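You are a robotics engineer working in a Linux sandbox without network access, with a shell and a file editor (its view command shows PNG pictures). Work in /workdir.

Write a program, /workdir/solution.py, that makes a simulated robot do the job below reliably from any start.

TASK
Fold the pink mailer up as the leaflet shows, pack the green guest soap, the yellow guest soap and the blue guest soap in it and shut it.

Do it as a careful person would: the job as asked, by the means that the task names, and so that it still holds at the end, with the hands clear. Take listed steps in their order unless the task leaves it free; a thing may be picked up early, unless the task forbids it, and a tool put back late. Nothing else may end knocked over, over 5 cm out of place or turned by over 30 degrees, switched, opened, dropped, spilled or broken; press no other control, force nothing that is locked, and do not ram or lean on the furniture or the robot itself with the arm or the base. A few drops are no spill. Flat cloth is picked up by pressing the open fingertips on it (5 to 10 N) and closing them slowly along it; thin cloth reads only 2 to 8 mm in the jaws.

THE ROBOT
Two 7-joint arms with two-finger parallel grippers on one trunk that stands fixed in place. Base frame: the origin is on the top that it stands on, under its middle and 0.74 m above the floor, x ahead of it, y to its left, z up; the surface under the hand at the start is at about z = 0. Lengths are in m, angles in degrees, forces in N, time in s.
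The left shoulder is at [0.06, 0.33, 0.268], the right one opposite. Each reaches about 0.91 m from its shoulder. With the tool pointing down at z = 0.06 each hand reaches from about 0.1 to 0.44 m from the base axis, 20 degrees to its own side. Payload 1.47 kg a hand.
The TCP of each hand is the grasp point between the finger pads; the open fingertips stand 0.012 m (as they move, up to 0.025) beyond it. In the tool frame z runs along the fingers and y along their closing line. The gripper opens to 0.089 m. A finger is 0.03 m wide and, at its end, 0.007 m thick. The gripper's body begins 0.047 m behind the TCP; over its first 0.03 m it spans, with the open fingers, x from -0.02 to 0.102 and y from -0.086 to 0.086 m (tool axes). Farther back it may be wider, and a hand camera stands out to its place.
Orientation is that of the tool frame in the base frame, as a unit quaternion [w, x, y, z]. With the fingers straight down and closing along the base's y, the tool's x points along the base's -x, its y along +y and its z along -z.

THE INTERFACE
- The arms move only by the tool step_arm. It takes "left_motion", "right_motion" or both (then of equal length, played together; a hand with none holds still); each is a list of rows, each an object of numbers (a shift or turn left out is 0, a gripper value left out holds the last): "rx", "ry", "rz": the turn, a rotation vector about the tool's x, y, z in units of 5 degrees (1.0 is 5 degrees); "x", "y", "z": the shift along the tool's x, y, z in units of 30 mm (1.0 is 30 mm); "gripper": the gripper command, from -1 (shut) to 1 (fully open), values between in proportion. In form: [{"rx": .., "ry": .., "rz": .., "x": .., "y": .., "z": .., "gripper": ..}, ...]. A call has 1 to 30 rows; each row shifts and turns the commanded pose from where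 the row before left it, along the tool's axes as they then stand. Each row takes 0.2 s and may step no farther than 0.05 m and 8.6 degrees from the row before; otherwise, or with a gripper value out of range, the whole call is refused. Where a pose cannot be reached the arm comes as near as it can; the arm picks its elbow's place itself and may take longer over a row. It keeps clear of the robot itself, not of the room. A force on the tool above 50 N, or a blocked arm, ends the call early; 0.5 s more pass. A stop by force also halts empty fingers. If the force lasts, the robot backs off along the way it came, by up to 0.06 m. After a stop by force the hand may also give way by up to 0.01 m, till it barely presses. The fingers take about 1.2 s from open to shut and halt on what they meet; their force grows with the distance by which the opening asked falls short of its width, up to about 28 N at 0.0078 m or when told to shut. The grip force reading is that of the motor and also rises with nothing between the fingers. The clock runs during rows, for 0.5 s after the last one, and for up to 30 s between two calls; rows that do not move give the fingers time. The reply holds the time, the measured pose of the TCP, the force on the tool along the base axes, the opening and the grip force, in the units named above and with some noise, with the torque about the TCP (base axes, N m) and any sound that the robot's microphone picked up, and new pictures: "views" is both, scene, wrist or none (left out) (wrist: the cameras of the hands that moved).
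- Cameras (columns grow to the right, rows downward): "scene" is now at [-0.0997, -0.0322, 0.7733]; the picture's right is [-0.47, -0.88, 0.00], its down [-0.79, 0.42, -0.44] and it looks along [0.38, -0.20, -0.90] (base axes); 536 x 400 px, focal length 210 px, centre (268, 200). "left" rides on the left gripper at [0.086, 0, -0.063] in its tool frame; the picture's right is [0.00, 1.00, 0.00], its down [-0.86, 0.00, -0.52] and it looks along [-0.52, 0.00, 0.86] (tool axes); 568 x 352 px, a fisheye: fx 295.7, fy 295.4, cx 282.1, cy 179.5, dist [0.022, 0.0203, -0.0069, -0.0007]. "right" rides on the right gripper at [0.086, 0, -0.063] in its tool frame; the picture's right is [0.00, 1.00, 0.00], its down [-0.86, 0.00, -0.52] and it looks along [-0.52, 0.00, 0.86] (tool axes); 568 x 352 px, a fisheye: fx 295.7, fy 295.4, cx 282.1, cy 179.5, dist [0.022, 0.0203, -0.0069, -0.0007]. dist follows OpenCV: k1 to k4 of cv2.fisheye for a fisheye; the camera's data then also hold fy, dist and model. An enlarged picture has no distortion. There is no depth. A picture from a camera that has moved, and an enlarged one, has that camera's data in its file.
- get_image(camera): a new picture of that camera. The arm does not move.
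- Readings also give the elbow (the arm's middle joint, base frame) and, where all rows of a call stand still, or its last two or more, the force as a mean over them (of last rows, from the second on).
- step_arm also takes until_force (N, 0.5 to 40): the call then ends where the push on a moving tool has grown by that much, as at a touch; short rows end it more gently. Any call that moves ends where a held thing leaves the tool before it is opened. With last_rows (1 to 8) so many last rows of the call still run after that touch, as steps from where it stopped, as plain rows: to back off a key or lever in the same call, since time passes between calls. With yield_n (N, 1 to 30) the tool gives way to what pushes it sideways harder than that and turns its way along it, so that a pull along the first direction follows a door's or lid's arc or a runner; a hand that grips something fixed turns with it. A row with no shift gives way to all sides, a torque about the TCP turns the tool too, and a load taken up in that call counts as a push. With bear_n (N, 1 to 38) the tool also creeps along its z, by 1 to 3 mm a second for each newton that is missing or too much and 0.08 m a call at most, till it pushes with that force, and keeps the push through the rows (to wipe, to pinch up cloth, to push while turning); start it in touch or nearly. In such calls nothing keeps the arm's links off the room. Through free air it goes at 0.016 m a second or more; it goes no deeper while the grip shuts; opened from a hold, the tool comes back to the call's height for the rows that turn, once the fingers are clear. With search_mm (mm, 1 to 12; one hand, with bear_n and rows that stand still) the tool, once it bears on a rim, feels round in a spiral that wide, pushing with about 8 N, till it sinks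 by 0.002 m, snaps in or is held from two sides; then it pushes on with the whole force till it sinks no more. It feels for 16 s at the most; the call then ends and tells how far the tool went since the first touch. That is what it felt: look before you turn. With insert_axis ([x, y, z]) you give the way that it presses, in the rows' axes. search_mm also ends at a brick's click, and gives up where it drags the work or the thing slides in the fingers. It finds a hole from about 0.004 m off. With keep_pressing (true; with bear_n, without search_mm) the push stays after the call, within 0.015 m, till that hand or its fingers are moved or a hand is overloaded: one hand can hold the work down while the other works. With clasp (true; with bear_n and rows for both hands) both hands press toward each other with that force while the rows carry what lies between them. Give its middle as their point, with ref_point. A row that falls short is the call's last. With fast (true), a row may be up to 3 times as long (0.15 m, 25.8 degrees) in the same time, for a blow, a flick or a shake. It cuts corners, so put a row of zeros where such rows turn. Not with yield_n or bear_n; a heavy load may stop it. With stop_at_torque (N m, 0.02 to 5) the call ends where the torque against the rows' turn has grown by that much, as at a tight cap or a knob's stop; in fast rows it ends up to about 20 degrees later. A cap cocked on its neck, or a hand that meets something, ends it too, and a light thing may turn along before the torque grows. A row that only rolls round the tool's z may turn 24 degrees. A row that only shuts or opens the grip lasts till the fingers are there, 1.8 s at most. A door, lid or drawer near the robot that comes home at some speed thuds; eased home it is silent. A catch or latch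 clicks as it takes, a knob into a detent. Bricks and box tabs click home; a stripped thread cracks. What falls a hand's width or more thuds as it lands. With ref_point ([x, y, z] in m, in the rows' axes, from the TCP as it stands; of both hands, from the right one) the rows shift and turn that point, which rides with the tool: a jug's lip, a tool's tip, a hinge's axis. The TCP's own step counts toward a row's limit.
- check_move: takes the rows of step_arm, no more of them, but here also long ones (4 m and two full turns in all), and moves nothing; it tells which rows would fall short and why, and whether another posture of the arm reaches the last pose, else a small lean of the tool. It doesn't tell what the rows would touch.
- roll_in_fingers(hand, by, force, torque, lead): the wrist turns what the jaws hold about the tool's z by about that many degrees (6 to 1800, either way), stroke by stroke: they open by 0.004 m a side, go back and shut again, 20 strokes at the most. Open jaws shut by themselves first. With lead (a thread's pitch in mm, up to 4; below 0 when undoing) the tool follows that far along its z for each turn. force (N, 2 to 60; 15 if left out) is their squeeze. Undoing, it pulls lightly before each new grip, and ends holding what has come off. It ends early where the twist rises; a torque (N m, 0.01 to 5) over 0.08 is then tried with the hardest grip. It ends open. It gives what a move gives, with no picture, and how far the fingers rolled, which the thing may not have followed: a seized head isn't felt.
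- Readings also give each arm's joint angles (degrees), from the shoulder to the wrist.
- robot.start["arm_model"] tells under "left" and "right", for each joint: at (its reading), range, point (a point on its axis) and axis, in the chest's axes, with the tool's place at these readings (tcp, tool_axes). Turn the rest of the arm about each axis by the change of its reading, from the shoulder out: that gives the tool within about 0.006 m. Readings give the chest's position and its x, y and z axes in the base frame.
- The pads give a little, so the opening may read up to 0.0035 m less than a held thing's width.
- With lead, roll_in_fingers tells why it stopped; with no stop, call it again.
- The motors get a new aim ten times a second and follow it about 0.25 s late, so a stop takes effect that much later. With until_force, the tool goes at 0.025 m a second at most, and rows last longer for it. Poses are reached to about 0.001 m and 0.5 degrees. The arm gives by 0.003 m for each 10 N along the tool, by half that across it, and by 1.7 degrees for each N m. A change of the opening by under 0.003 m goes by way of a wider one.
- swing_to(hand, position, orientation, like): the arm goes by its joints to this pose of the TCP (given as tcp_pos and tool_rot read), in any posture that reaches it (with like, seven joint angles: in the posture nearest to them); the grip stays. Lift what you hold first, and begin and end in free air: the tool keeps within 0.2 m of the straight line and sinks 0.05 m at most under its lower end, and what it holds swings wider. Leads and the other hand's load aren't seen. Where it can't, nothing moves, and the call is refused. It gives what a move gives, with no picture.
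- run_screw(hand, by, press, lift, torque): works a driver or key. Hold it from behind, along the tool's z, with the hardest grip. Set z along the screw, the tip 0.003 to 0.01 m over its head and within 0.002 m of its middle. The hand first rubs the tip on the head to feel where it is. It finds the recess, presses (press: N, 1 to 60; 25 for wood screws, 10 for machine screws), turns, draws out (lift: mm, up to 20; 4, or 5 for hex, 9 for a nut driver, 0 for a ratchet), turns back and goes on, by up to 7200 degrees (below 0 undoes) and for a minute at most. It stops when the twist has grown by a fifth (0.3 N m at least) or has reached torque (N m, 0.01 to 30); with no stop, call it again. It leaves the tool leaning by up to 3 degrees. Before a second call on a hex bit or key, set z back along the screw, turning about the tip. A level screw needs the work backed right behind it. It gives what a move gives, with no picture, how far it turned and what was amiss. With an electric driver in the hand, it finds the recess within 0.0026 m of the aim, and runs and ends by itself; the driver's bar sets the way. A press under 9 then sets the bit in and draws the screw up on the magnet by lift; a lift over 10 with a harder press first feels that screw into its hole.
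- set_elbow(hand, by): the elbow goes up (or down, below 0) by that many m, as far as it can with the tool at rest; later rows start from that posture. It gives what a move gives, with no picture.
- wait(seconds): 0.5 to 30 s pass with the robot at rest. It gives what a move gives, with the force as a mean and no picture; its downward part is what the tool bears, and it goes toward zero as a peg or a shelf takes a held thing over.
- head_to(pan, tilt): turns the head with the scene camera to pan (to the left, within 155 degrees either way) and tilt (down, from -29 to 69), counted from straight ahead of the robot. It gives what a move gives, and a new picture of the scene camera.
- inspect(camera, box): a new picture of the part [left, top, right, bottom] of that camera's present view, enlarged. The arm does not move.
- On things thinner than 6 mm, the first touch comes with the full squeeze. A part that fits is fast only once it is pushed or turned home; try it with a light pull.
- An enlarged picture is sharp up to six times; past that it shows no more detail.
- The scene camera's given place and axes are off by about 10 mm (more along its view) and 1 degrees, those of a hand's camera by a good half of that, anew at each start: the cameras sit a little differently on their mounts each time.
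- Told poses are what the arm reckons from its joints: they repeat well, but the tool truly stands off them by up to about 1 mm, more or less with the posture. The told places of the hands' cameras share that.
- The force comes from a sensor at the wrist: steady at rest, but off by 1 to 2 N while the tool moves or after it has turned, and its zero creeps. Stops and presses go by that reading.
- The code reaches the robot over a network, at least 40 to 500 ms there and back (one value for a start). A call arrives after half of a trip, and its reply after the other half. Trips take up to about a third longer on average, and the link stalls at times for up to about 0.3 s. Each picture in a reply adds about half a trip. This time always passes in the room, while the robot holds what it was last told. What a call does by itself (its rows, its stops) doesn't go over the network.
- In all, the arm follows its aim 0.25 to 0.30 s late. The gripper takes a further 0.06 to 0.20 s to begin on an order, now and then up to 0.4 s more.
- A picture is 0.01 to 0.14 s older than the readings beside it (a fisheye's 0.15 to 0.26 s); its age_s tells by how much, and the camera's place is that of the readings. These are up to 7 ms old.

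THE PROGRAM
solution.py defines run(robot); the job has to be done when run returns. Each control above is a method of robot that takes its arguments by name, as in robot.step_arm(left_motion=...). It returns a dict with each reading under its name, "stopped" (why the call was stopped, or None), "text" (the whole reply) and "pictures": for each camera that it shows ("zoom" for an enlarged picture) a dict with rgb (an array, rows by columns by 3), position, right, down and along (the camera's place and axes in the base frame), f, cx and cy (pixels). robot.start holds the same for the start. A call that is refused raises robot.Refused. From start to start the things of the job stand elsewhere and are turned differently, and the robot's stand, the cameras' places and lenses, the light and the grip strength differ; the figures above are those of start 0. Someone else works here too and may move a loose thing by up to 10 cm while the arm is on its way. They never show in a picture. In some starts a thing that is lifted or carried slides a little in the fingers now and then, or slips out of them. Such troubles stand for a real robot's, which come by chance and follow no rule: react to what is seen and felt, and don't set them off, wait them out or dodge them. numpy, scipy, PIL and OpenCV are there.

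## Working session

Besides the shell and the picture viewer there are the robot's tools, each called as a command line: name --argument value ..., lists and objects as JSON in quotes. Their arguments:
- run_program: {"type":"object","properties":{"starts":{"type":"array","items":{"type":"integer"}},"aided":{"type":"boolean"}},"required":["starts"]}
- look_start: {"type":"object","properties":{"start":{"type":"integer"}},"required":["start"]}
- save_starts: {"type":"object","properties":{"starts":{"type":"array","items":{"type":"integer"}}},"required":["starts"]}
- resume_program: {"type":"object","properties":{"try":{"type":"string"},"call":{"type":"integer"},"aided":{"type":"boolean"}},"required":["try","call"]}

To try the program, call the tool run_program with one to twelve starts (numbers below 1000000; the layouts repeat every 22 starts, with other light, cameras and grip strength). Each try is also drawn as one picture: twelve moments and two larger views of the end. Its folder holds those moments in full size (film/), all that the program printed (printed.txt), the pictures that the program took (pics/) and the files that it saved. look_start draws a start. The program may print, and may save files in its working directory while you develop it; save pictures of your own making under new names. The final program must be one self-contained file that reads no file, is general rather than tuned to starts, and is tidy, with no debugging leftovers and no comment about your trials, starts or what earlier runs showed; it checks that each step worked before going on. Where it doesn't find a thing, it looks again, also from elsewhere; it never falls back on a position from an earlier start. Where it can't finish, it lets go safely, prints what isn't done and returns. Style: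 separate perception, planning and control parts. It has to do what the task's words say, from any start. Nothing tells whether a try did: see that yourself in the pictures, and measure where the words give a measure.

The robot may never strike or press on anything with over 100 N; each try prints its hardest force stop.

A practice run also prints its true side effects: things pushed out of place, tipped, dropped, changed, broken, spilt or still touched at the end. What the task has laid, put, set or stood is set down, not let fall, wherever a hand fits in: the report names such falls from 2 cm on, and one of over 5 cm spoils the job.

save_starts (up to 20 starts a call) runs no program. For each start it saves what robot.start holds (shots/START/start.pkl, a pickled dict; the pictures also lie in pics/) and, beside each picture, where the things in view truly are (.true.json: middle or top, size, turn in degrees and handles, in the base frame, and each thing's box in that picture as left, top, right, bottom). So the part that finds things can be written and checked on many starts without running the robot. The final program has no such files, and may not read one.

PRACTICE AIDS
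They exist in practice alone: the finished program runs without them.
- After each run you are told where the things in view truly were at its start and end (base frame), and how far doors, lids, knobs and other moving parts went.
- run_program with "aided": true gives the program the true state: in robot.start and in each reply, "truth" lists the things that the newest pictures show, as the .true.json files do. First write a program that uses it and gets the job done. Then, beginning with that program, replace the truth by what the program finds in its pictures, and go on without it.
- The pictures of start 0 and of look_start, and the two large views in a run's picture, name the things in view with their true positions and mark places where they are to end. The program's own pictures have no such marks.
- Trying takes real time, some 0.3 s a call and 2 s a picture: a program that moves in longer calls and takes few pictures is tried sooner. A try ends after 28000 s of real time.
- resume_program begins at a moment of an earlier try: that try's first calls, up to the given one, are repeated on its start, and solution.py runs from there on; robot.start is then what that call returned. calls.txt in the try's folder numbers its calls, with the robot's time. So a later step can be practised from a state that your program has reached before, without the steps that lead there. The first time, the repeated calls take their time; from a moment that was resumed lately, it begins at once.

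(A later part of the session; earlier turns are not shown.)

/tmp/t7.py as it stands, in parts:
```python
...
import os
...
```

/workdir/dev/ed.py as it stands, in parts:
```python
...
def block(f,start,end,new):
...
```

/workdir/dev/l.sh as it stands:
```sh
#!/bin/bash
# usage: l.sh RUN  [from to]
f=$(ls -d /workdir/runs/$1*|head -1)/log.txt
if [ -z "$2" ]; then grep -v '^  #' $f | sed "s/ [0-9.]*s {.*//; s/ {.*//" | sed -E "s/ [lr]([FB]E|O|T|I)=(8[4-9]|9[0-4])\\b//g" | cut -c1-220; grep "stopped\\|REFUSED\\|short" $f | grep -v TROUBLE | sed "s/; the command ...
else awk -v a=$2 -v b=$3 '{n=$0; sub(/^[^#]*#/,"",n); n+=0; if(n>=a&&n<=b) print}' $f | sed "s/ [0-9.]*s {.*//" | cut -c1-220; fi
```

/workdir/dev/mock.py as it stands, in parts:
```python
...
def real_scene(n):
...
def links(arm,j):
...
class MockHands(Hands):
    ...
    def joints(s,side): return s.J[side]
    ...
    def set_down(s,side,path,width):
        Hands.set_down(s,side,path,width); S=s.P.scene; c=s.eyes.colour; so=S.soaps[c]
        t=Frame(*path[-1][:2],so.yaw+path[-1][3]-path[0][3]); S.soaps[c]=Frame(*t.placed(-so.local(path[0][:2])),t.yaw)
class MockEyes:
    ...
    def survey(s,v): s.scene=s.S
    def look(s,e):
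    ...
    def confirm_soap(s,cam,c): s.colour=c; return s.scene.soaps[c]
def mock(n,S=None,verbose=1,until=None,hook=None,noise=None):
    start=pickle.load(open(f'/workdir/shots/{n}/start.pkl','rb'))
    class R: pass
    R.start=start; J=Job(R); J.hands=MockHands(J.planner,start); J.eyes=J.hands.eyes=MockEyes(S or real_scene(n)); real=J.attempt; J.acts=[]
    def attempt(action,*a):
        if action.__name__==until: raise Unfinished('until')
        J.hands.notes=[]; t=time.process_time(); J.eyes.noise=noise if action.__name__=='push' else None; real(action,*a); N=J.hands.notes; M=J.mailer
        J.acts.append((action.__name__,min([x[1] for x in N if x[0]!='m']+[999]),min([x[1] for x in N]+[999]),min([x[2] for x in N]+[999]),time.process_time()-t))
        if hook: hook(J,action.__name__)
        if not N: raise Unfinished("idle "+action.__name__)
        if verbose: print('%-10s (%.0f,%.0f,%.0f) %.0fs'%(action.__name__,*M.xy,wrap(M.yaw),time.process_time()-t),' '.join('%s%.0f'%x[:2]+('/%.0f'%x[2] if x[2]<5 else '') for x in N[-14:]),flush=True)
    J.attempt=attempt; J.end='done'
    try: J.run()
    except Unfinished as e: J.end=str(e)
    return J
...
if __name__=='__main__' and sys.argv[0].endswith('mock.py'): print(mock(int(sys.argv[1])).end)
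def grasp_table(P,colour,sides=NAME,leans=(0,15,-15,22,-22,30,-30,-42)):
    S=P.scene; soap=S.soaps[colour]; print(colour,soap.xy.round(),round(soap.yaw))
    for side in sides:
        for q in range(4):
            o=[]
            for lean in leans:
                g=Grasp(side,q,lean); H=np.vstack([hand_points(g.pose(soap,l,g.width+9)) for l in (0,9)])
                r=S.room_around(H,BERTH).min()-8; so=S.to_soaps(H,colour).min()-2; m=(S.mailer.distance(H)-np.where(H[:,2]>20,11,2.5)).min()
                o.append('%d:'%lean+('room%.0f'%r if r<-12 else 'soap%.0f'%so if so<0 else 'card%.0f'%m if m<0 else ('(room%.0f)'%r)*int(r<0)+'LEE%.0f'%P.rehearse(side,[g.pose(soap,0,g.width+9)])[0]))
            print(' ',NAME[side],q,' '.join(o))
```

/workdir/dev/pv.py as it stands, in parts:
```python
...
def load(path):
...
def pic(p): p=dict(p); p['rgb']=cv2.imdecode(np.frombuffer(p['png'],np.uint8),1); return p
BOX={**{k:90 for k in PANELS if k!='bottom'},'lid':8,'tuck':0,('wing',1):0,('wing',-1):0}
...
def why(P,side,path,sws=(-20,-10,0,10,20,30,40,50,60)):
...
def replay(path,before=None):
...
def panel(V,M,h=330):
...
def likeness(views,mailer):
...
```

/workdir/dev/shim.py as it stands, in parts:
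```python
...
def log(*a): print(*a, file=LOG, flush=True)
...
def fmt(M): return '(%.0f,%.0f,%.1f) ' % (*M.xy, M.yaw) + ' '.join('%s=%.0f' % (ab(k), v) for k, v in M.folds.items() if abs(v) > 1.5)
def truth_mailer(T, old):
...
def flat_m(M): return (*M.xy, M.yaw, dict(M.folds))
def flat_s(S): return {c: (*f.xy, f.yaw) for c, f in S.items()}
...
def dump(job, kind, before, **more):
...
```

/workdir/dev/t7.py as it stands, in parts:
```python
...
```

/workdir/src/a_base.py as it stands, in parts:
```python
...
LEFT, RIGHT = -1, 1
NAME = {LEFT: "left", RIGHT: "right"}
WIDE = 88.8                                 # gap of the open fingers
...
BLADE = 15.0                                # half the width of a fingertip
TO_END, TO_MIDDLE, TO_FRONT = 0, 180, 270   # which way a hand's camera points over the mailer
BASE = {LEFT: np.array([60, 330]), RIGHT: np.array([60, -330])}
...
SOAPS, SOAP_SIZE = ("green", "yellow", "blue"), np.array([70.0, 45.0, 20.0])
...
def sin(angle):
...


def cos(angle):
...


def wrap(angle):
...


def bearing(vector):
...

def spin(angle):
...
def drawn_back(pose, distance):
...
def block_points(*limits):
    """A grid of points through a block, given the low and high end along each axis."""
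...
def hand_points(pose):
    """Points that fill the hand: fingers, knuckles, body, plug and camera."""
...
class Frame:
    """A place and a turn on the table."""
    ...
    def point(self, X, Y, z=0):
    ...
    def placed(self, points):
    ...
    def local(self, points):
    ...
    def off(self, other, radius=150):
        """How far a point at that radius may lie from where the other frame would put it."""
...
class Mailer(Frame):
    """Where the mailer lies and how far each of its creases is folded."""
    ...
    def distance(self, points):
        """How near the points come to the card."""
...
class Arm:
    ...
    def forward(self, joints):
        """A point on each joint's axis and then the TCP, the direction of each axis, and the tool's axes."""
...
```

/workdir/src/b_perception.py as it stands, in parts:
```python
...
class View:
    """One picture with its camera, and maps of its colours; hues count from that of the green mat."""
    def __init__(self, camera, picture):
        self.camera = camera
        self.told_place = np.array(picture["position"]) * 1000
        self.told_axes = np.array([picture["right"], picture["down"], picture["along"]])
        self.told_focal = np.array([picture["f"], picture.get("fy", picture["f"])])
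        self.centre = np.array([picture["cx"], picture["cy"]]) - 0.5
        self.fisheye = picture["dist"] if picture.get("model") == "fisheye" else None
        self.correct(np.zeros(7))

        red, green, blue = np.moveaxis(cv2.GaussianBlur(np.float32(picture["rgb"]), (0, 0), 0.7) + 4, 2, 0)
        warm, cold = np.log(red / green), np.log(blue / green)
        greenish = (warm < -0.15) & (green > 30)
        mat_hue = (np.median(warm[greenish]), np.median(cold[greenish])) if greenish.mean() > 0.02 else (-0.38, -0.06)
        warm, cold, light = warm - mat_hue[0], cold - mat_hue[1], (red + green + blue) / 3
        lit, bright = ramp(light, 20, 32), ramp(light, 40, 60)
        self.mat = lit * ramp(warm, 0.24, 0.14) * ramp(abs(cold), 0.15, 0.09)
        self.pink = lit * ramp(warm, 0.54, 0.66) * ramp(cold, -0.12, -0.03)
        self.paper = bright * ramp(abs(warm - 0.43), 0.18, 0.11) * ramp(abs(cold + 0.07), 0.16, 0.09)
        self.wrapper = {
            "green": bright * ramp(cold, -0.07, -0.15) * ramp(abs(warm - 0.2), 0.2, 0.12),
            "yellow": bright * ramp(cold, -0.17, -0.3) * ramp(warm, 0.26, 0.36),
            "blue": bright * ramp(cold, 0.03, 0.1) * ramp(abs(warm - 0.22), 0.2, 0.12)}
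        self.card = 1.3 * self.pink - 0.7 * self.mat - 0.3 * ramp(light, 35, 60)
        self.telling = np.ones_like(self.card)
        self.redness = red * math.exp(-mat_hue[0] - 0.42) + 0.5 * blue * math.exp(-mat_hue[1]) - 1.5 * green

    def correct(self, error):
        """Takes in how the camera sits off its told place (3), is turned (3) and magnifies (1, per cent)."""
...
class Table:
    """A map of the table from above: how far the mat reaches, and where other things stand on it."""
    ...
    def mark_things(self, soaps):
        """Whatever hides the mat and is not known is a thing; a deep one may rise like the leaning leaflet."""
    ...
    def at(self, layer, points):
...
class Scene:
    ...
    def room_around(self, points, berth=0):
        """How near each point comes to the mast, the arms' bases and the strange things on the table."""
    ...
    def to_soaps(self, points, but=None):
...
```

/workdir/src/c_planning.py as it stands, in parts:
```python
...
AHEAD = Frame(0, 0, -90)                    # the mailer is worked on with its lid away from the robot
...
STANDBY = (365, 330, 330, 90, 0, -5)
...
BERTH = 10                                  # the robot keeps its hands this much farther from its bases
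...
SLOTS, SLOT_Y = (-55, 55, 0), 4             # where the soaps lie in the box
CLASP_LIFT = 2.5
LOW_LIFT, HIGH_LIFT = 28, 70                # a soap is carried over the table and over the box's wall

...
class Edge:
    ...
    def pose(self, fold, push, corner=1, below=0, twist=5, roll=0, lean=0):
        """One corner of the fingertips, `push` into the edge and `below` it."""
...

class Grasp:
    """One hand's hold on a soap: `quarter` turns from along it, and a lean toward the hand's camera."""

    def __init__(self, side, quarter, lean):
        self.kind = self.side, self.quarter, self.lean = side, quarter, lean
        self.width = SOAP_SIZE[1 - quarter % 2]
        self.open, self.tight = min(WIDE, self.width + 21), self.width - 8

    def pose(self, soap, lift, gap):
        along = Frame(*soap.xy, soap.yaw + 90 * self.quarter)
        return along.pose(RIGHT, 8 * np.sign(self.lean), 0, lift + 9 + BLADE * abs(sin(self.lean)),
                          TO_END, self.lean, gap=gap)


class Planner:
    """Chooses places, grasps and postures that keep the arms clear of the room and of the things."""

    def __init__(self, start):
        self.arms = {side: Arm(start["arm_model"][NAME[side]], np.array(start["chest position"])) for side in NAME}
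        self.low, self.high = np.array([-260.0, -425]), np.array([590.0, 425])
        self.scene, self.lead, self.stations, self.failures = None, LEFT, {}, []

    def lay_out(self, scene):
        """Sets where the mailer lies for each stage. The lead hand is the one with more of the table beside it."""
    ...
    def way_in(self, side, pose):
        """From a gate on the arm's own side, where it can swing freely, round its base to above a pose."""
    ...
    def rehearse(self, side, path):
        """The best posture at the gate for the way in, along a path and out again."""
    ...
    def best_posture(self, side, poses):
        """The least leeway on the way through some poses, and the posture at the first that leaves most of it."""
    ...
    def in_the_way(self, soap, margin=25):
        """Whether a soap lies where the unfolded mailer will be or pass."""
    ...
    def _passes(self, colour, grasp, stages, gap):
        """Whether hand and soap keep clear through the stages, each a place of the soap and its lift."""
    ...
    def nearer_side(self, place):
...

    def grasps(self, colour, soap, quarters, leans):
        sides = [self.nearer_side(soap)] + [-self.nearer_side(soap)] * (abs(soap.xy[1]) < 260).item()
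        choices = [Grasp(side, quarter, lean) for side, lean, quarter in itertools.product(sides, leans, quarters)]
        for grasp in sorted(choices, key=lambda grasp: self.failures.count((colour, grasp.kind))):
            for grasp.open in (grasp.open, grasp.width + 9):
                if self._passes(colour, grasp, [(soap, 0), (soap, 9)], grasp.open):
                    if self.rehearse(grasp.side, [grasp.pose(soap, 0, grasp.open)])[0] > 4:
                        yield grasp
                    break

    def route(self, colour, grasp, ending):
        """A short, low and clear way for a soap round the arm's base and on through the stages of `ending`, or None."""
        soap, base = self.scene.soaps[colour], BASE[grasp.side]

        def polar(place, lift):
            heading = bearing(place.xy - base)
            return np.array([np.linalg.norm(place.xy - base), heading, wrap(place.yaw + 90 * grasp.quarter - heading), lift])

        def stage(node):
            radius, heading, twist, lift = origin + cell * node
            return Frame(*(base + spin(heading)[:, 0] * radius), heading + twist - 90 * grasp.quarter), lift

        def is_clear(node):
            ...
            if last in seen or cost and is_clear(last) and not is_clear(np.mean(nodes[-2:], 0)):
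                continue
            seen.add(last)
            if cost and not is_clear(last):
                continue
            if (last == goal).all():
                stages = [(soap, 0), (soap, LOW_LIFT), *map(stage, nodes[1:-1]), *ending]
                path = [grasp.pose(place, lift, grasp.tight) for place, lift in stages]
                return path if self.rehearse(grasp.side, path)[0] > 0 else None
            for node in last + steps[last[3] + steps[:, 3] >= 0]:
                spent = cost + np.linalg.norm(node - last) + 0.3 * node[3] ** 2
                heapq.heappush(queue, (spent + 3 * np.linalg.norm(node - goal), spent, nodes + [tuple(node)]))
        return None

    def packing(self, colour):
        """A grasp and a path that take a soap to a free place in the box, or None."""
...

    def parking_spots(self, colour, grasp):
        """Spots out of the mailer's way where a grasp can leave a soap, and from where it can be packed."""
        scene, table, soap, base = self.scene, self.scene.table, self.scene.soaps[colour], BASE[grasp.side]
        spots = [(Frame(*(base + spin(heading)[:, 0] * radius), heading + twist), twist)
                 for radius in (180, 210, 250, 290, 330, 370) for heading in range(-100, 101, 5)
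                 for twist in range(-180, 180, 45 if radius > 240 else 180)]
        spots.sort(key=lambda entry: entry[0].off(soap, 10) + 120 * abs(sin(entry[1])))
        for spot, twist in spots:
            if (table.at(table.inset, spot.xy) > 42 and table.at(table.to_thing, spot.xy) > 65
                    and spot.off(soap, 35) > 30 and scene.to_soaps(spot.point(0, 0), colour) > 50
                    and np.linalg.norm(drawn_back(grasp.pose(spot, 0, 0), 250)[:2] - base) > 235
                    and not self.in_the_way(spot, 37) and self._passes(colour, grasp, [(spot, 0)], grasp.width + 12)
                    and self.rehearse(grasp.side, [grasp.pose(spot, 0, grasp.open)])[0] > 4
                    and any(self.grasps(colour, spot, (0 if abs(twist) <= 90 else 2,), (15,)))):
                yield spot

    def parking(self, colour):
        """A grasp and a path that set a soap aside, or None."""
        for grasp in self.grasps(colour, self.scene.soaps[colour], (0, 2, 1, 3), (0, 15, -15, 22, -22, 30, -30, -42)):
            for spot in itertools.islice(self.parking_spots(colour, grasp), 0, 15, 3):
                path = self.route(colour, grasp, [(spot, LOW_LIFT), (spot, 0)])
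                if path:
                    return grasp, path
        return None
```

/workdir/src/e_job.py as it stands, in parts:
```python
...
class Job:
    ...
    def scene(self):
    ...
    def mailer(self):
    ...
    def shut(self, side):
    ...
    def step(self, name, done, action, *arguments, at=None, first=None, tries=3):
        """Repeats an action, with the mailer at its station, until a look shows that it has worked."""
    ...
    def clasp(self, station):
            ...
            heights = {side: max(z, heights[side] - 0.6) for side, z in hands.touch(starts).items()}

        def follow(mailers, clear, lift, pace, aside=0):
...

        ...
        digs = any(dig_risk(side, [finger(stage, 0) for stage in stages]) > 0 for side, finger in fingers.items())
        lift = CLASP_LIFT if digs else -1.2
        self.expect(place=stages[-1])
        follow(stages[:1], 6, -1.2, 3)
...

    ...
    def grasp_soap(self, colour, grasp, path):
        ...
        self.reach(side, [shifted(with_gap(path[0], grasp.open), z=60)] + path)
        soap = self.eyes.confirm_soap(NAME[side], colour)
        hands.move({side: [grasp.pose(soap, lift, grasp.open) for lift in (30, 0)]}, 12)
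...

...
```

```bash
cd /workdir && for r in runs/09[67]_start* runs/08[78]_start*; do grep -B40 -A22 "TROUBLE the fingers did not close on the soap\|TROUBLE.*no longer" $r/log.txt | grep '^TRUE' | sed -E "s/^TRUE +(\([^)]*\)).*\{/$(basename $r) \1 {/" ; done
cat > /tmp/t.py <<'E'
exec(open('/workdir/dev/mock.py').read())
D,S,P=load('runs/097_start4/0047_look.pkl'); S.soaps={}; print(P.low,P.high)
for x in range(140,-81,-30):
    row=[]
    for y in range(-80,-261,-30):
        if min(np.hypot(x,y)-51,np.hypot(x-60,y+330)-66)<25: row.append('   .   '); continue
        az=set(); best=99
        for tail in range(-45,136,15):
            for lean in (22,32,42,52):
                ok=False
                for flip in (0,1):
                    g=Grasp(RIGHT,2*flip,-lean if flip else lean); p=g.pose(Frame(x,y,tail),0,85)
                    if S.room_around(hand_points(p),BERTH).min()>8 and P.rehearse(RIGHT,[p])[0]>4: ok=True; break
                if ok: az.add(tail); best=min(best,lean); break
        row.append('%2d@%2d%4d'%(len(az),best,np.mean(list(az))) if az else '   X     ')
    print(x,' | '.join(row),flush=True)
E
time python3 /tmp/t.py
```

```text
096_start3 (146,171,92.4) {'g': [164, -280, -13], 'y': [148, -144, 175], 'b': [97, 501, -23]}
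096_start3 (146,171,92.4) {'g': [198, -219, -18], 'y': [148, -144, 175], 'b': [97, 501, -23]}
097_start10 (134,-137,-95.0) {'g': [299, 117, -168], 'y': [96, 170, -83], 'b': [257, -416, -81]}
097_start10 (134,-137,-95.0) {'g': [242, 143, -164], 'y': [96, 170, -83], 'b': [257, -416, -81]}
097_start13 (146,-118,-68.4) {'g': [104, 143, 48], 'y': [284, 232, -72], 'b': [224, -389, -42]}
097_start13 (146,-118,-68.4) {'g': [13, 164, 32], 'y': [284, 232, -72], 'b': [224, -389, -42]}
097_start15 (145,-91,-68.8) {'g': [244, 174, 36], 'y': [104, 168, -33], 'b': [209, -464, -15]}
097_start15 (145,-91,-68.8) {'g': [195, 138, 37], 'y': [104, 168, -33], 'b': [209, -464, -15]}
097_start4 (107,146,-86.8) {'g': [260, 403, -145], 'y': [159, 479, 163], 'b': [110, -174, -45]}
097_start4 (107,146,-86.8) {'g': [260, 403, -145], 'y': [159, 479, 163], 'b': [40, -206, -42]}
097_start4 (107,146,-86.8) {'g': [260, 403, -145], 'y': [159, 479, 163], 'b': [40, -206, -42]}
097_start6 (114,103,-90.9) {'g': [219, 372, -147], 'y': [107, 474, -109], 'b': [333, -160, 132]}
097_start6 (114,103,-90.9) {'g': [304, 320, -144], 'y': [107, 474, -109], 'b': [333, -160, 132]}
088_start5 (237,-54,-90.0) {'g': [72, -490, -75], 'y': [227, -483, -163], 'b': [236, 346, 5]}
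088_start5 (238,-53,-89.2) {'g': [72, -490, -75], 'y': [227, -483, -163], 'b': [236, 346, 5]}
088_start5 (273,-52,-85.4) {'g': [72, -490, -75], 'y': [227, -483, -163], 'b': [236, 346, 5]}
088_start7 (164,-119,109.9) {'g': [57, -512, 124], 'y': [176, -514, -63], 'b': [2, 120, -82]}
088_start7 (164,-119,109.9) {'g': [57, -512, 124], 'y': [176, -514, -63], 'b': [2, 120, -82]}
088_start7 (164,-119,109.9) {'g': [57, -512, 124], 'y': [176, -514, -63], 'b': [2, 120, -82]}
088_start7 (164,-119,109.9) {'g': [57, -512, 124], 'y': [176, -514, -63], 'b': [73, 140, -83]}
[-260. -550.] [590. 846.]
140  8@22   7 | 11@22  30 | 12@22  37 | 12@22  37 | 10@22  37 |  9@22  45 |  5@32  45
110  7@22   0 |  8@22  11 | 11@22  45 |  9@22  45 |  9@22  45 |  6@32  67 |    .   
80  4@22  -7 |  5@22   0 |  9@22  30 |  7@22  30 |  6@32  52 |  3@32  75 |    .   
50  2@32 -22 |  4@42  -7 |  5@22  18 |  5@32  30 |  4@32  52 |  2@42  97 |    .   
20    X      |  1@52 -15 |  3@32   0 |  5@32  54 |  4@32  52 |  2@42  97 |    .   
-10    X      |    X      |  1@52   0 |  4@32  37 |  5@42  78 |  2@42 112 |  1@52 105
-40    X      |    X      |    X      |  3@42  30 |  3@42  45 |  1@52  60 |  1@52 120
-70    X      |    X      |    X      |  2@42  37 |  2@52  37 |  1@52  45 |    X     
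real	1m33.877s
user	1m33.894s
sys	0m0.118s
```

```bash
cd /workdir && cat > /tmp/t.py <<'E'
exec(open('/workdir/dev/mock.py').read())
import re,ast
for r in ('097_start7','097_start4','097_start3','096_start7'):
    D,S,P=load(sorted(glob.glob('runs/%s/*look.pkl'%r))[0]); bad={int(m) for m in re.findall(r'#(\d+) step.*meet the other arm',open('runs/%s/log.txt'%r).read())}; J={}; seen=[]
    for l in open('runs/%s/joints.txt'%r):
        for s,j in re.findall(r'([lr]) (\[[^\]]*\]) lee',l): J[-1 if s=='l' else 1]=np.array(ast.literal_eval(j)); mv=-1 if s=='l' else 1
        if int(l.split()[0][1:]) in bad:
            A,tcp,tool=links(P.arms[mv],J[mv]); B=links(P.arms[-mv],J[-mv])[0]; A=np.vstack([A,np.linspace(A[-1],tcp,6)]); d=cdist(A,B); i,k=np.unravel_index(d.argmin(),d.shape)
            key=np.r_[tcp,tool[:,0]*50]
            if all(np.linalg.norm(key-o)>15 for o in seen):
                seen.append(key); print(r,'tcp',tcp.round(),'x',tool[:,0].round(1),'z',tool[:,2].round(1),'d %.0f'%d.min(),i,A[i].round(),k,B[k].round())
E
python3 /tmp/t.py
```

```text
097_start7 tcp [ 85. 104. 261.] x [ 0.9 -0.1 -0.4] z [-0.4 -0.  -0.9] d 209 45 [108. 106. 307.] 4 [ 18. 292. 340.]
097_start7 tcp [ 84. 103. 259.] x [-0.8  0.   0.6] z [-0.6 -0.1 -0.8] d 212 46 [100. 105. 280.] 4 [ 18. 292. 340.]
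097_start7 tcp [ 88. 103. 265.] x [-0.9  0.   0.3] z [-0.3 -0.  -0.9] d 206 44 [114. 107. 339.] 5 [  8. 282. 358.]
097_start4 tcp [ 110. -171.  264.] x [ 0.6  0.7 -0.3] z [-0.2 -0.2 -0.9] d 162 47 [ 110. -171.  264.] 2 [  39. -311.  304.]
097_start4 tcp [ 106. -170.  260.] x [-0.4 -0.7  0.6] z [-0.4 -0.5 -0.8] d 162 47 [ 106. -170.  260.] 2 [  39. -311.  304.]
097_start4 tcp [ 133. -161.  261.] x [-0.5 -0.7  0.4] z [-0.3 -0.3 -0.9] d 182 47 [ 133. -161.  261.] 1 [  50. -320.  286.]
097_start3 tcp [ 148. -141.  264.] x [-1.   0.1  0. ] z [-0.  0. -1.] d 198 35 [ 142. -107.  448.] 19 [  46. -255.  538.]
097_start3 tcp [ 148. -143.  269.] x [ 1.  -0.1  0. ] z [ 0. -0. -1.] d 196 35 [ 141. -107.  452.] 19 [  45. -255.  538.]
097_start3 tcp [ 153. -139.  262.] x [-0.1 -1.  -0. ] z [-0.  0. -1.] d 203 34 [145. -99. 455.] 19 [  45. -255.  538.]
096_start7 tcp [ 73. 105. 261.] x [ 0.9 -0.  -0.5] z [-0.5 -0.  -0.9] d 210 45 [ 97. 108. 308.] 4 [  5. 295. 333.]
096_start7 tcp [ 71. 108. 259.] x [-0.8  0.   0.6] z [-0.6 -0.1 -0.8] d 211 46 [ 87. 110. 279.] 3 [ 18. 306. 317.]
096_start7 tcp [ 77. 106. 264.] x [-0.9  0.   0.3] z [-0.3 -0.1 -0.9] d 210 45 [ 94. 109. 313.] 4 [  4. 298. 333.]
```

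```bash
cd /workdir && python3 - <<'E'
import sys; sys.path.insert(0,'dev'); from ed import *
block('c','class Grasp:','class Planner:','''class Grasp:
    """One hand's hold on a soap: `quarter` turns from along it, and a lean toward the hand's camera.

    Fingers that come down with a skew turn the soap square to themselves as they shut.
    """

    def __init__(self, side, quarter, lean, skew):
        self.kind = self.side, self.quarter, self.lean, self.skew = side, quarter, lean, skew
        self.width = SOAP_SIZE[1 - quarter % 2]
        self.span = self.width * cos(skew) + SOAP_SIZE[quarter % 2] * abs(sin(skew))
        self.open, self.tight = min(WIDE, self.span + 21), self.width - 8

    def squared(self, soap):
        return Frame(*soap.xy, soap.yaw + self.skew)

    def pose(self, soap, lift, gap):
        along = Frame(*soap.xy, soap.yaw + 90 * self.quarter)
        ahead = np.sign(self.lean) * np.interp(abs(self.lean), [15, 45], [8, -4])
        return along.pose(RIGHT, ahead, 0, lift + 9 + BLADE * abs(sin(self.lean)), TO_END, self.lean, gap=gap)


''')
block('c','    def grasps(self','    def route(self','''    def grasps(self, colour, soap, quarters, leans, skews=(0,)):
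        """The grasps that have room at a soap: the plainest first, and last those that have failed."""
        sides = [self.nearer_side(soap)] + [-self.nearer_side(soap)] * (abs(soap.xy[1]) < 260).item()
        choices = [Grasp(*kind) for kind in itertools.product(sides, quarters, leans, skews)]
        choices.sort(key=lambda grasp: (self.failures.count((colour, grasp.kind)), sides.index(grasp.side),
                                        abs(grasp.lean) + abs(grasp.skew)))
        for grasp in (grasp for grasp in choices if grasp.span + 9 < WIDE):
            for grasp.open in (grasp.open, grasp.span + 9):
                if self._passes(colour, grasp, [(grasp.squared(soap), lift) for lift in (0, 9)], grasp.open):
                    if self.rehearse(grasp.side, [grasp.pose(grasp.squared(soap), 0, grasp.open)])[0] > 4:
                        yield grasp
                    break

''')
sub('c','''        soap, base = self.scene.soaps[colour], BASE[grasp.side]

        def polar''','''        soap, base = grasp.squared(self.scene.soaps[colour]), BASE[grasp.side]

        def polar''')
sub('c','''(0, 2, 1, 3), (0, 15, -15, 22, -22, 30, -30, -42)):''','''(0, 2, 1, 3), LEANS, SKEWS):''')
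sub('c','''CLASP_LIFT = 2.5
''','''LEANS = (0, 15, -15, 22, -22, 30, -30, 38, -38, -46, -54)
SKEWS = (0, 18, -18, 36, -36)               # a soap in a tight spot is taken with the hand leaning and askew
''')
sub('e','CLASP_LIFT if digs','2.5 if digs')
sub('e','soap = self.eyes.confirm_soap(NAME[side], colour)','soap = grasp.squared(self.eyes.confirm_soap(NAME[side], colour))')
E
python3 - <<'E'
s=open('/workdir/dev/mock.py').read()
s=s[:s.index('def grasp_table')]+'''def grasp_table(P,colour,sides=NAME):
    S=P.scene; soap=S.soaps[colour]; print(colour,soap.xy.round(),round(soap.yaw))
    for side in sides:
        for q in range(4):
          for skew in SKEWS[:5-2*(q%2)]:
            o=[]
            for lean in LEANS:
                g=Grasp(side,q,lean,skew); H=np.vstack([hand_points(g.pose(g.squared(soap),l,g.span+9)) for l in (0,9)])
                r=S.room_around(H,BERTH).min()-8; so=S.to_soaps(H,colour).min()-2; m=(S.mailer.distance(H)-np.where(H[:,2]>20,11,2.5)).min()
                if r>-12 and so>0 and m>0:
                    lee=P.rehearse(side,[g.pose(g.squared(soap),0,g.span+9)])[0]
                    if lee>-15: o.append('%d:room%.0f,LEE%.0f'%(lean,r,lee))
            if o: print(' ',NAME[side],q,skew,' '.join(o))
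'''
s=s.replace("t=Frame(*path[-1][:2],so.yaw+path[-1][3]-path[0][3])","so=Frame(*so.xy,so.yaw+(path[0][3]-so.yaw+45)%90-45); t=Frame(*path[-1][:2],so.yaw+path[-1][3]-path[0][3])")
open('/workdir/dev/mock.py','w').write(s)
E
cat > /tmp/t.py <<'E'
exec(open('/workdir/dev/mock.py').read())
for f,c in (('097_start4/0047','blue'),('097_start7/0030','blue')):
    D,S,P=load('runs/%s_look.pkl'%f); grasp_table(P,c,[P.nearer_side(S.soaps[c])])
    t=time.time(); r=P.parking(c); print(r and (r[0].kind,r[1][-1].round()),time.time()-t)
E
python3 /tmp/t.py; sed -n '/^    except Unfinished/,/^def grasp_table/p' dev/mock.py; cat dev/m.sh
```

```text
blue [  41. -207.] 135
  right 0 -18 38:room-0,LEE-9
  right 0 -36 38:room-10,LEE6
  right 1 0 -30:room-1,LEE-6 -38:room-3,LEE4 -46:room-4,LEE6 -54:room-2,LEE7
  right 1 18 -38:room4,LEE-3 -46:room3,LEE-2 -54:room4,LEE-2
  right 2 0 -54:room10,LEE-7
  right 2 -18 -38:room-0,LEE-9 -46:room0,LEE5 -54:room-1,LEE9
  right 2 -36 -38:room-10,LEE6
  right 3 0 30:room-1,LEE-6 38:room-3,LEE20
  right 3 18 30:room9,LEE-4 38:room7,LEE22
((-1, 3, 22, 0), array([248., 495.,  15., 130., -14.,  17.,  62.])) 13.388280868530273
blue [  4. 118.] 96
  left 0 18 -15:room-7,LEE-10 -22:room-7,LEE-1
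  left 0 36 -15:room-9,LEE-6
  left 0 -36 -15:room-4,LEE-5 -22:room-10,LEE-9
  left 1 0 -38:room3,LEE-9 -46:room5,LEE5 -54:room7,LEE24
  left 3 0 38:room3,LEE-9
((1, 1, -30, 0), array([ 241., -437.,   16.,   60.,  -15.,  -26.,   62.])) 48.14525294303894
    except Unfinished as e: J.end=str(e)
    return J
def show(J,a): pass
if __name__=='__main__' and sys.argv[0].endswith('mock.py'): print(mock(int(sys.argv[1])).end)
def grasp_table(P,colour,sides=NAME):
#!/bin/bash
# mock many layouts on two cores: m.sh LIM N...
cd /workdir; L=$1; shift; printf '%s\n' "$@" | xargs -P2 -n1 sh -c 'python3 dev/t7.py '$L' 0 $0 2>&1 | tail -8 | cut -c1-230'
```

```bash
cd /workdir && cat > /tmp/t.py <<'E'
exec(open('/workdir/dev/mock.py').read())
for f,c,k in (('097_start4/0047','blue',(1,3,38,18)),('097_start7/0030','blue',(-1,1,-54,0))):
    D,S,P=load('runs/%s_look.pkl'%f); g=Grasp(*k); g.open=g.span+9
    real=P.rehearse
    for spot in itertools.islice(P.parking_spots(c,g),0,6,3):
        got=[]
        P.rehearse=lambda side,path:(got.append(path),real(side,path))[1]
        r=P.route(c,g,[(spot,LOW_LIFT),(spot,0)]); P.rehearse=real
        print(f,spot.xy.round(),spot.yaw,bool(r),len(got))
        if got and not r:
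            print([p[:4].round().astype(int).tolist() for p in got[0][::3]]); why(P,g.side,got[0],(-10,0,10,20))
E
python3 /tmp/t.py
```

```text
097_start4/0047 [ 239. -346.] -185.0 True 1
097_start4/0047 [ 239. -346.] -5.0 True 1
097_start7/0030 [239. 346.] 5.0 False 0
097_start7/0030 [269. 348.] 5.0 False 1
[[0, 118, 21, 186], [30, 111, 49, -151], [76, 109, 49, -139], [122, 118, 49, -127], [165, 135, 49, -115], [203, 161, 49, -103], [251, 182, 49, -91], [332, 200, 49, -79], [413, 247, 49, -37], [423, 325, 49, 20], [360, 350, 49, 69], [298, 347, 49, 99]]
     sw -10 j5 -641@out wall -54@out j7 -41@30/46 fold -14@34/46 j4 8@18/46 [336, 281, 250, 79, 0, 0, 62] [58, -50, -34, 143, 334, 83, -244]
     sw 0 j5 -673@out j7 -30@30/46 fold -14@35/46 wall -13@out j4 10@18/46 [336, 281, 250, 79, 0, 0, 62] [44, -45, -25, 143, 342, 79, -252]
     sw 10 j5 -700@out j7 -22@30/46 fold -13@35/46 [336, 281, 250, 79, 0, 0, 62] [31, -42, -16, 144, 349, 77, -260]
     sw 20 j5 -728@out fold -19@35/46 j7 -13@30/46 [336, 281, 250, 79, 0, 0, 62] [18, -40, -6, 144, 356, 76, -267]
```

```bash
cd /workdir && python3 - <<'E'
import sys; sys.path.insert(0,'dev'); from ed import *
block('c','LEANS = (0, 15','LOW_LIFT, HIGH','''LEANS, STEEP_LEANS = (0, 15, -15, 22, -22, 30, -30), (38, -38, -46, -54)
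SKEWS = (0, 15, -15, 33, -33)               # a soap in a tight spot is taken with the hand leaning and askew
''')
block('c','    def grasps(self','    def route(self','''    def can_carry(self, side, path, margin):
        """Whether an arm has that much leeway on a path, and passes the other arm as it stands by."""
        trip = self.way_in(side, path[0]) + path
        hand = np.array([drawn_back(pose, distance)[:3] for pose in trip for distance in (70, 170, 270)])
        apart = np.linalg.norm(hand[:, None] - self.standing_by[-side], axis=2).min()
        return (apart > 212 or side * path[0][1] < 0) and self.rehearse(side, path)[0] > margin

    def grasps(self, colour, soap, quarters, leans, skews=(0,)):
        """The grasps that have room at a soap: the plainest first, and last those that have failed."""
        sides = [self.nearer_side(soap)] + [-self.nearer_side(soap)] * (abs(soap.xy[1]) < 260).item()
        choices = [Grasp(*kind) for kind in itertools.product(sides, quarters, leans, skews)]
        choices.sort(key=lambda grasp: (self.failures.count((colour, grasp.kind)), sides.index(grasp.side),
                                        abs(grasp.lean) + 2 * abs(grasp.skew), grasp.width))
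        for grasp in (grasp for grasp in choices if grasp.span + 9 < WIDE):
            for grasp.open in (grasp.open, grasp.span + 9):
                if self._passes(colour, grasp, [(grasp.squared(soap), lift) for lift in (0, 9)], grasp.open):
                    if self.can_carry(grasp.side, [grasp.pose(grasp.squared(soap), 0, grasp.open)], 4):
                        yield grasp
                    break

''')
sub('c','return path if self.rehearse(grasp.side, path)[0] > 0 else None','return path if self.can_carry(grasp.side, path, 0) else None')
sub('c','''        self.scene, self.lead, self.stations, self.failures = None, LEFT, {}, []
''','''        self.scene, self.lead, self.stations, self.failures, self.standing_by = None, LEFT, {}, [], {}
        for side, arm in self.arms.items():
            points = arm.forward(self.best_posture(side, [AHEAD.pose(side, *STANDBY)])[1][None])[0][0]
            self.standing_by[side] = np.linspace(points[:-1], points[1:], 8).reshape(-1, 3)
''')
block('c','    def parking_spots(self',None,'''    def is_handy(self, colour, spot):
        """Whether a soap at that spot lies off the card and is easy to take."""
        return self.scene.mailer.distance(spot.point(0, 0)[None]) > 45 and any(self.grasps(colour, spot, range(4), LEANS[:3]))

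    def is_parked(self, colour, spot):
        """Whether a soap at that spot is out of the mailer's way and can be packed from there."""
        outward = abs(wrap(spot.yaw - bearing(spot.xy - BASE[self.nearer_side(spot)]))) < 91
        return not self.in_the_way(spot, 37) and any(self.grasps(colour, spot, [0 if outward else 2], [15]))

    def spots(self, colour, grasp, is_wanted):
        """Free spots of the wanted kind where a grasp can leave a soap, the nearest first."""
        scene, table, soap, base = self.scene, self.scene.table, grasp.squared(self.scene.soaps[colour]), BASE[grasp.side]
        spots = [(Frame(*(base + spin(heading)[:, 0] * radius), heading + twist), twist)
                 for radius in (180, 210, 250, 290, 330, 370) for heading in range(-100, 101, 5)
                 for twist in range(-180, 180, 45 if radius > 240 else 180)]
        spots.sort(key=lambda entry: entry[0].off(soap, 100) if is_wanted == self.is_handy
                   else entry[0].off(soap, 10) + 120 * abs(sin(entry[1])))
        for spot, _ in spots:
            if (table.at(table.inset, spot.xy) > 42 and table.at(table.to_thing, spot.xy) > 65
                    and spot.off(soap, 35) > 30 and scene.to_soaps(spot.point(0, 0), colour) > 50
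                    and np.linalg.norm(drawn_back(grasp.pose(spot, 0, 0), 250)[:2] - base) > 235
                    and self._passes(colour, grasp, [(spot, 0)], grasp.span + 12) and is_wanted(colour, spot)
                    and self.can_carry(grasp.side, [grasp.pose(spot, 0, grasp.open)], 4)):
                yield spot

    def parking(self, colour):
        """A grasp and a path that set a soap aside, or that first get it out of a tight spot; else None."""
        soap = self.scene.soaps[colour]
        tasks = [(self.is_parked, LEANS, [0]), (self.is_parked if self.is_handy(colour, soap) else self.is_handy,
                                                LEANS + STEEP_LEANS, SKEWS)]
        for is_wanted, leans, skews in tasks:
            for grasp in self.grasps(colour, soap, range(4), leans, skews):
                for spot in itertools.islice(self.spots(colour, grasp, is_wanted), 0, 15, 3):
                    path = self.route(colour, grasp, [(spot, LOW_LIFT), (spot, 0)])
                    if path:
                        return grasp, path
        return None
''')
E
cat > dev/mc.py <<'E'
# Monte-Carlo of disturbances: mc.py seed layout...
exec(open('/workdir/dev/mock.py').read())
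import copy
def free(S,c,f):
    pts=f.placed(block_points((-35,35),(-22.5,22.5),(0,0)))
    return S.room_around(pts).min()>3 and S.to_soaps(pts,c).min()>5 and S.mailer.distance(pts).min()>3 and S.table.at(S.table.inset,pts).min()>10
def moved(S,c,rng):
    for _ in range(200):
        s=S.soaps[c]; f=Frame(*(s.xy+spin(rng.uniform(0,360))[:,0]*rng.uniform(55,100)),s.yaw+rng.uniform(-18,18))
        if free(S,c,f): return f
    return S.soaps[c]
def apply(S,c,g,path):
    so=g.squared(S.soaps[c]); t=Frame(*path[-1][:2],so.yaw+path[-1][3]-path[0][3]); S.soaps[c]=Frame(*t.placed(-so.local(path[0][:2])),t.yaw)
def fs(f): return '(%.0f,%.0f,%.0f)'%(*f.xy,f.yaw%180)
def trial(n,seed):
    rng=np.random.default_rng(seed*100+n); S=real_scene(n); P=Planner(pickle.load(open(f'/workdir/shots/{n}/start.pkl','rb'))); P.lay_out(S)
    inner=[c for c in SOAPS if S.soaps[c].xy[0]<200 and abs(S.soaps[c].xy[1])<300]
    target=rng.choice(inner if inner and seed%2 else SOAPS) if seed else None; out=[]; t0=time.time()
    def do(c,plan,kind):
        nonlocal target
        if c==target: target=None; S.soaps[c]=moved(S,c,rng); out.append('%s!%s'%(c[0],fs(S.soaps[c]))); return False
        apply(S,c,*plan); out.append(c[0].upper()+'x'*(plan[0].side!=side) if kind=='pack' else '%s%s>%s'%(c[0],list(plan[0].kind),fs(S.soaps[c]))); return True
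    def park(cs):
        for c in cs:
            plan=P.parking(c)
            if plan: do(c,plan,'park'); return True
    ok=True
    for _ in range(9):
        stray=[c for c,f in S.soaps.items() if P.in_the_way(f)]
        if not stray or not park(stray): break
    if stray: ok=False
    else:
        S.mailer=Mailer(*P.stations[P.lead].xy,-90,{**BOX,'lid':5}); todo=list(S.soaps)
        for _ in range(10):
            if not todo: break
            side=min({P.nearer_side(S.soaps[c]) for c in todo},key=lambda s:S.mailer.off(P.stations[s])); M=S.mailer; S.mailer=M.moved(P.stations[side])
            for c in S.soaps:
                if c not in todo: S.soaps[c]=Frame(*S.mailer.placed(M.local(S.soaps[c].xy)),S.soaps[c].yaw)
            near=[c for c in todo if P.nearer_side(S.soaps[c])==side]
            for c in near:
                plan=P.packing(c)
                if plan:
                    if do(c,plan,'pack'): todo.remove(c)
                    break
            else:
                if not park(near): break
        ok=not todo
    if not ok: pickle.dump((flat_m(S.mailer),flat_s(S.soaps)),open('/tmp/mc_%d_%d.pkl'%(n,seed),'wb'))
    print(n,seed,'ok' if ok else 'FAIL','%.0fs'%(time.time()-t0),' '.join(out).replace(', ',','),flush=True)
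def failed(n,seed):
    S=real_scene(n); P=Planner(pickle.load(open(f'/workdir/shots/{n}/start.pkl','rb'))); P.lay_out(S); m,so=pickle.load(open('/tmp/mc_%d_%d.pkl'%(n,seed),'rb')); S.mailer=Mailer(*m); S.soaps={c:Frame(*v) for c,v in so.items()}; return S,P
if sys.argv[0].endswith('mc.py'):
    for n in sys.argv[2:]: trial(int(n),int(sys.argv[1]))
E
cat > /tmp/t.py <<'E'
# rebuild the table maps with the present code
exec(open('/workdir/dev/pv.py').read())
for n in (3,5,7,14,19):
    for f in sorted(glob.glob('runs/097_start%d/survey.pkl'%n)):
        sv=pickle.load(open(f,'rb')); D=pickle.load(open(sorted(glob.glob(f[:-10]+'*look.pkl'))[0],'rb')); E=D['state']['errors']
        V=[View(c,pic(p)) for c,p in sv['pics'][1:-1]]
        for v in V: v.correct(E[v.camera])
        tb=Table(V,Mailer(*sv['blank'])); tb.mark_things([Frame(*v) for v in D['state']['soaps'].values()]); print(n,sv['table']['high'],tb.low,tb.high); sv['table']=tb.__dict__; pickle.dump(sv,open(f,'wb'))
E
python3 /tmp/t.py; (python3 dev/mc.py 0 7 4 1 13 & python3 dev/mc.py 0 3 14 5 11; wait)
```

```text
3 [280. 856.] [-376. -456.] [280. 856.]
5 [284. 456.] [-376. -856.] [284. 456.]
7 [332. 508.] [-316. -808.] [332. 508.]
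14 [320. 560.] [-372. -756.] [280. 560.]
19 [380. 560.] [-276. -756.] [380. 560.]
7 0 ok 18s b[-1,1,-54,0]>(107,156,105) b[-1,2,15,0]>(239,346,5) G Y B
4 0 ok 10s b[1,1,-22,0]>(301,-395,165) G Y B
3 0 ok 48s g[1,2,30,0]>(237,-361,170) y[-1,1,-15,0]>(237,507,45) Y B G
1 0 ok 24s g[-1,0,0,0]>(306,373,10) y[-1,1,38,0]>(149,140,115) y[-1,0,-15,0]>(216,420,30) b[1,0,15,0]>(306,-373,170) B G Y
14 0 ok 7s b[-1,0,-22,0]>(237,361,10) G Y B
13 0 ok 9s g[-1,1,-15,0]>(349,355,5) y[-1,0,0,0]>(287,436,25) B G Y
5 0 ok 9s b[-1,2,15,0]>(239,346,5) G Y B
11 0 ok 12s g[-1,0,0,0]>(309,352,5) y[-1,1,-30,0]>(250,419,25) b[1,1,-15,0]>(265,-473,145) B G Y
```

```bash
cd /workdir; (for seed in 1 3 2 5; do python3 dev/mc.py $seed 0 1 2 3 4 5 7 8 10 11 13 14 15; done > /tmp/mc1.txt 2>&1 &) ; dev/l.sh 097_start6 | tail -22 | cut -c1-200; ls runs/097_start6/*.pkl | tail -8; cat dev/lk.py
```

```text
TRUE      (276,91,-89.7) F=88 B=86 L=8 rT=83
LOOK #727 (274,90,-89.8) F=91 B=84 L=10 rW=3
TRUE      (276,91,-89.7) F=88 B=86 L=8 rT=83
ACT #727 carry [[266.0, -55.0]]
LOOK #747 (267,-55,-89.8) F=91 B=83 L=13
TRUE      (268,-55,-90.0) F=91 B=86 L=8 rT=83 rI=96
ACT #747 fold_wing [-1]
LOOK #772 (267,-56,-89.7) F=91 B=83 L=12 lW=97
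TRUE      (268,-55,-89.7) F=91 B=86 L=8 lW=96 rT=83 rI=96
ACT #772 carry [[275.0, 90.0]]
LOOK #791 (267,-56,-89.7) F=91 B=83 L=12 lW=97
TRUE      (276,91,-90.1) F=88 B=86 L=8 lW=96 rT=82
LOOK #795 (267,-56,-89.7) F=91 B=83 L=12 lW=97
TRUE      (276,91,-90.1) F=88 B=86 L=8 lW=96 rT=82
LOOK #801 (267,-56,-89.7) F=91 B=83 L=12 lW=97
TRUE      (276,91,-90.1) F=88 B=86 L=8 lW=96 rT=82
LOOK #807 (267,-56,-89.7) F=91 B=83 L=12 lW=97
TRUE      (276,91,-90.1) F=88 B=86 L=8 lW=96 rT=82
LOOK #813 (267,-56,-89.7) F=91 B=83 L=12 lW=97
TRUE      (276,91,-90.1) F=88 B=86 L=8 lW=96
  #466 step_ t1053 l[-75.1,-22.9,2.8] F[-2,0,2] g88.7 r[83.0,-22.1,43.0] F[2,-2,2] g57.7 stopped in row 14 (right hand): the force on the tool passed its limit at 52 N (the readings are from after the
  #601 step_ t1378 l[-86.5,-23.4,37.5] F[-2,1,0] g38.9 r[99.6,-24.2,17.7] F[1,-2,0] g9.6 stopped in row 7 (left hand): the held thing left the tool
runs/097_start6/0772_look.pkl
runs/097_start6/0777_confirm.pkl
runs/097_start6/0791_look.pkl
runs/097_start6/0795_look.pkl
runs/097_start6/0801_look.pkl
runs/097_start6/0807_look.pkl
runs/097_start6/0813_look.pkl
runs/097_start6/survey.pkl
exec(open('/workdir/dev/pv.py').read())
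ims=[]
for f in sys.argv[1:]:
    D,E,V=replay(f); t=time.time(); T=D['truth']; S=E.scene
    if D['kind']=='look':
        ex=Mailer(*D['args'][0]); E.look(ex); M=S.mailer; print(f[5:8],f[-13:-9],D['act'][:10],fmt(M) if len(sys.argv)<7 or not T else '','%.2f %.3f'%likeness(V,M),'%.1fs'%(time.time()-t),end=' | ')
        if T:
            TM=truth_mailer(T,M); print(TM.local(M.xy).round(1),round(wrap(M.yaw-TM.yaw),1),' '.join('%s%+.0f'%(ab(k),M.folds[k]-TM.folds[k]) for k in PANELS if abs(M.folds[k]-TM.folds[k])>1.5),end='')
        print(); ims.append(panel(V,M))
    elif D['kind']=='confirm':
        sc,fo=place_mailer(V,S.mailer); print(f[5:8],D['act'],round(fo.off(S.mailer)),round(overlap(V,S.mailer)/sc,3),round(sc),end='; ')
    else:
        c=D['args'][1]; tr=truth_soaps(T).get(c)
        try: r=E.confirm_soap(*D['args']); print(c,tr and (tr.local(r.xy).round(1),round(wrap(2*(r.yaw-tr.yaw))/2,1)))
        except Trouble as e: print(e)
if ims: cv2.imwrite('/tmp/m.png',np.vstack(ims[-5:]))
```

```bash
cd /workdir && cat > /tmp/t.py <<'E'
exec(open('/workdir/dev/pv.py').read())
is_recognised=lambda *a: True
ims=[]
for f in ('0727','0772','0791','0801'):
    D,E,V=replay('runs/097_start6/%s_look.pkl'%f); E.look(Mailer(*D['args'][0])); M=E.scene.mailer; TM=truth_mailer(D['truth'],M); print(fmt(M),likeness(V,M),likeness(V,TM),[likeness([v],M) for v in V])
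    if f=='0791':
        ims.append(panel(V,M))
        for v in V: v.rgb=np.uint8(np.dstack([v.pink,v.mat,1-v.telling])*255)
        ims.append(panel(V,M))
cv2.imwrite('/tmp/m.png',np.vstack(ims))
E
python3 /tmp/t.py | sed 's/np.float32//g'
```

```text
(274,90,-89.8) F=91 B=84 L=10 lFE=90 lBE=90 lO=89 lT=87 lI=90 rFE=90 rBE=91 rW=3 rO=90 rT=87 rI=90 ((0.5630571), (0.0007549334)) ((0.5528901), (0.00016776225)) [((0.6173249), (0.0024067669)), ((0.6271409), (4.2889464e-05)), ((0.5109359), (4.194233e-05))]
(267,-56,-89.7) F=91 B=83 L=12 lFE=90 lBE=90 lW=97 lO=89 lT=87 lI=90 rFE=90 rBE=91 rO=90 rT=86 rI=90 ((0.6861674), (0.0006498161)) ((0.68663883), (0.00026746537)) [((0.69598293), (0.0028693895)), ((0.67653173), (0.0002478266)), ((0.6865274), (0.00031581536))]
(275,90,-89.8) F=91 B=84 L=11 lFE=90 lBE=90 lW=98 lO=88 lT=87 lI=90 rFE=90 rBE=91 rO=90 rT=86 rI=90 ((0.53069127), (0.00010188675)) ((0.5266617), (9.784361e-05)) [((0.6553737), (0.00026184449)), ((0.61639243), (0.00010477407)), ((0.48471224), (6.112318e-05))]
(275,91,-89.9) F=91 B=84 L=12 lFE=90 lBE=90 lW=98 lO=89 lT=87 lI=90 rFE=90 rBE=91 rO=89 rT=86 rI=90 ((0.54584455), (0.00044121765)) ((0.53931195), (8.984787e-05)) [((0.58802515), (0.0013992218)), ((0.6242255), (4.3027816e-05)), ((0.49379215), (4.2184955e-05))]
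```

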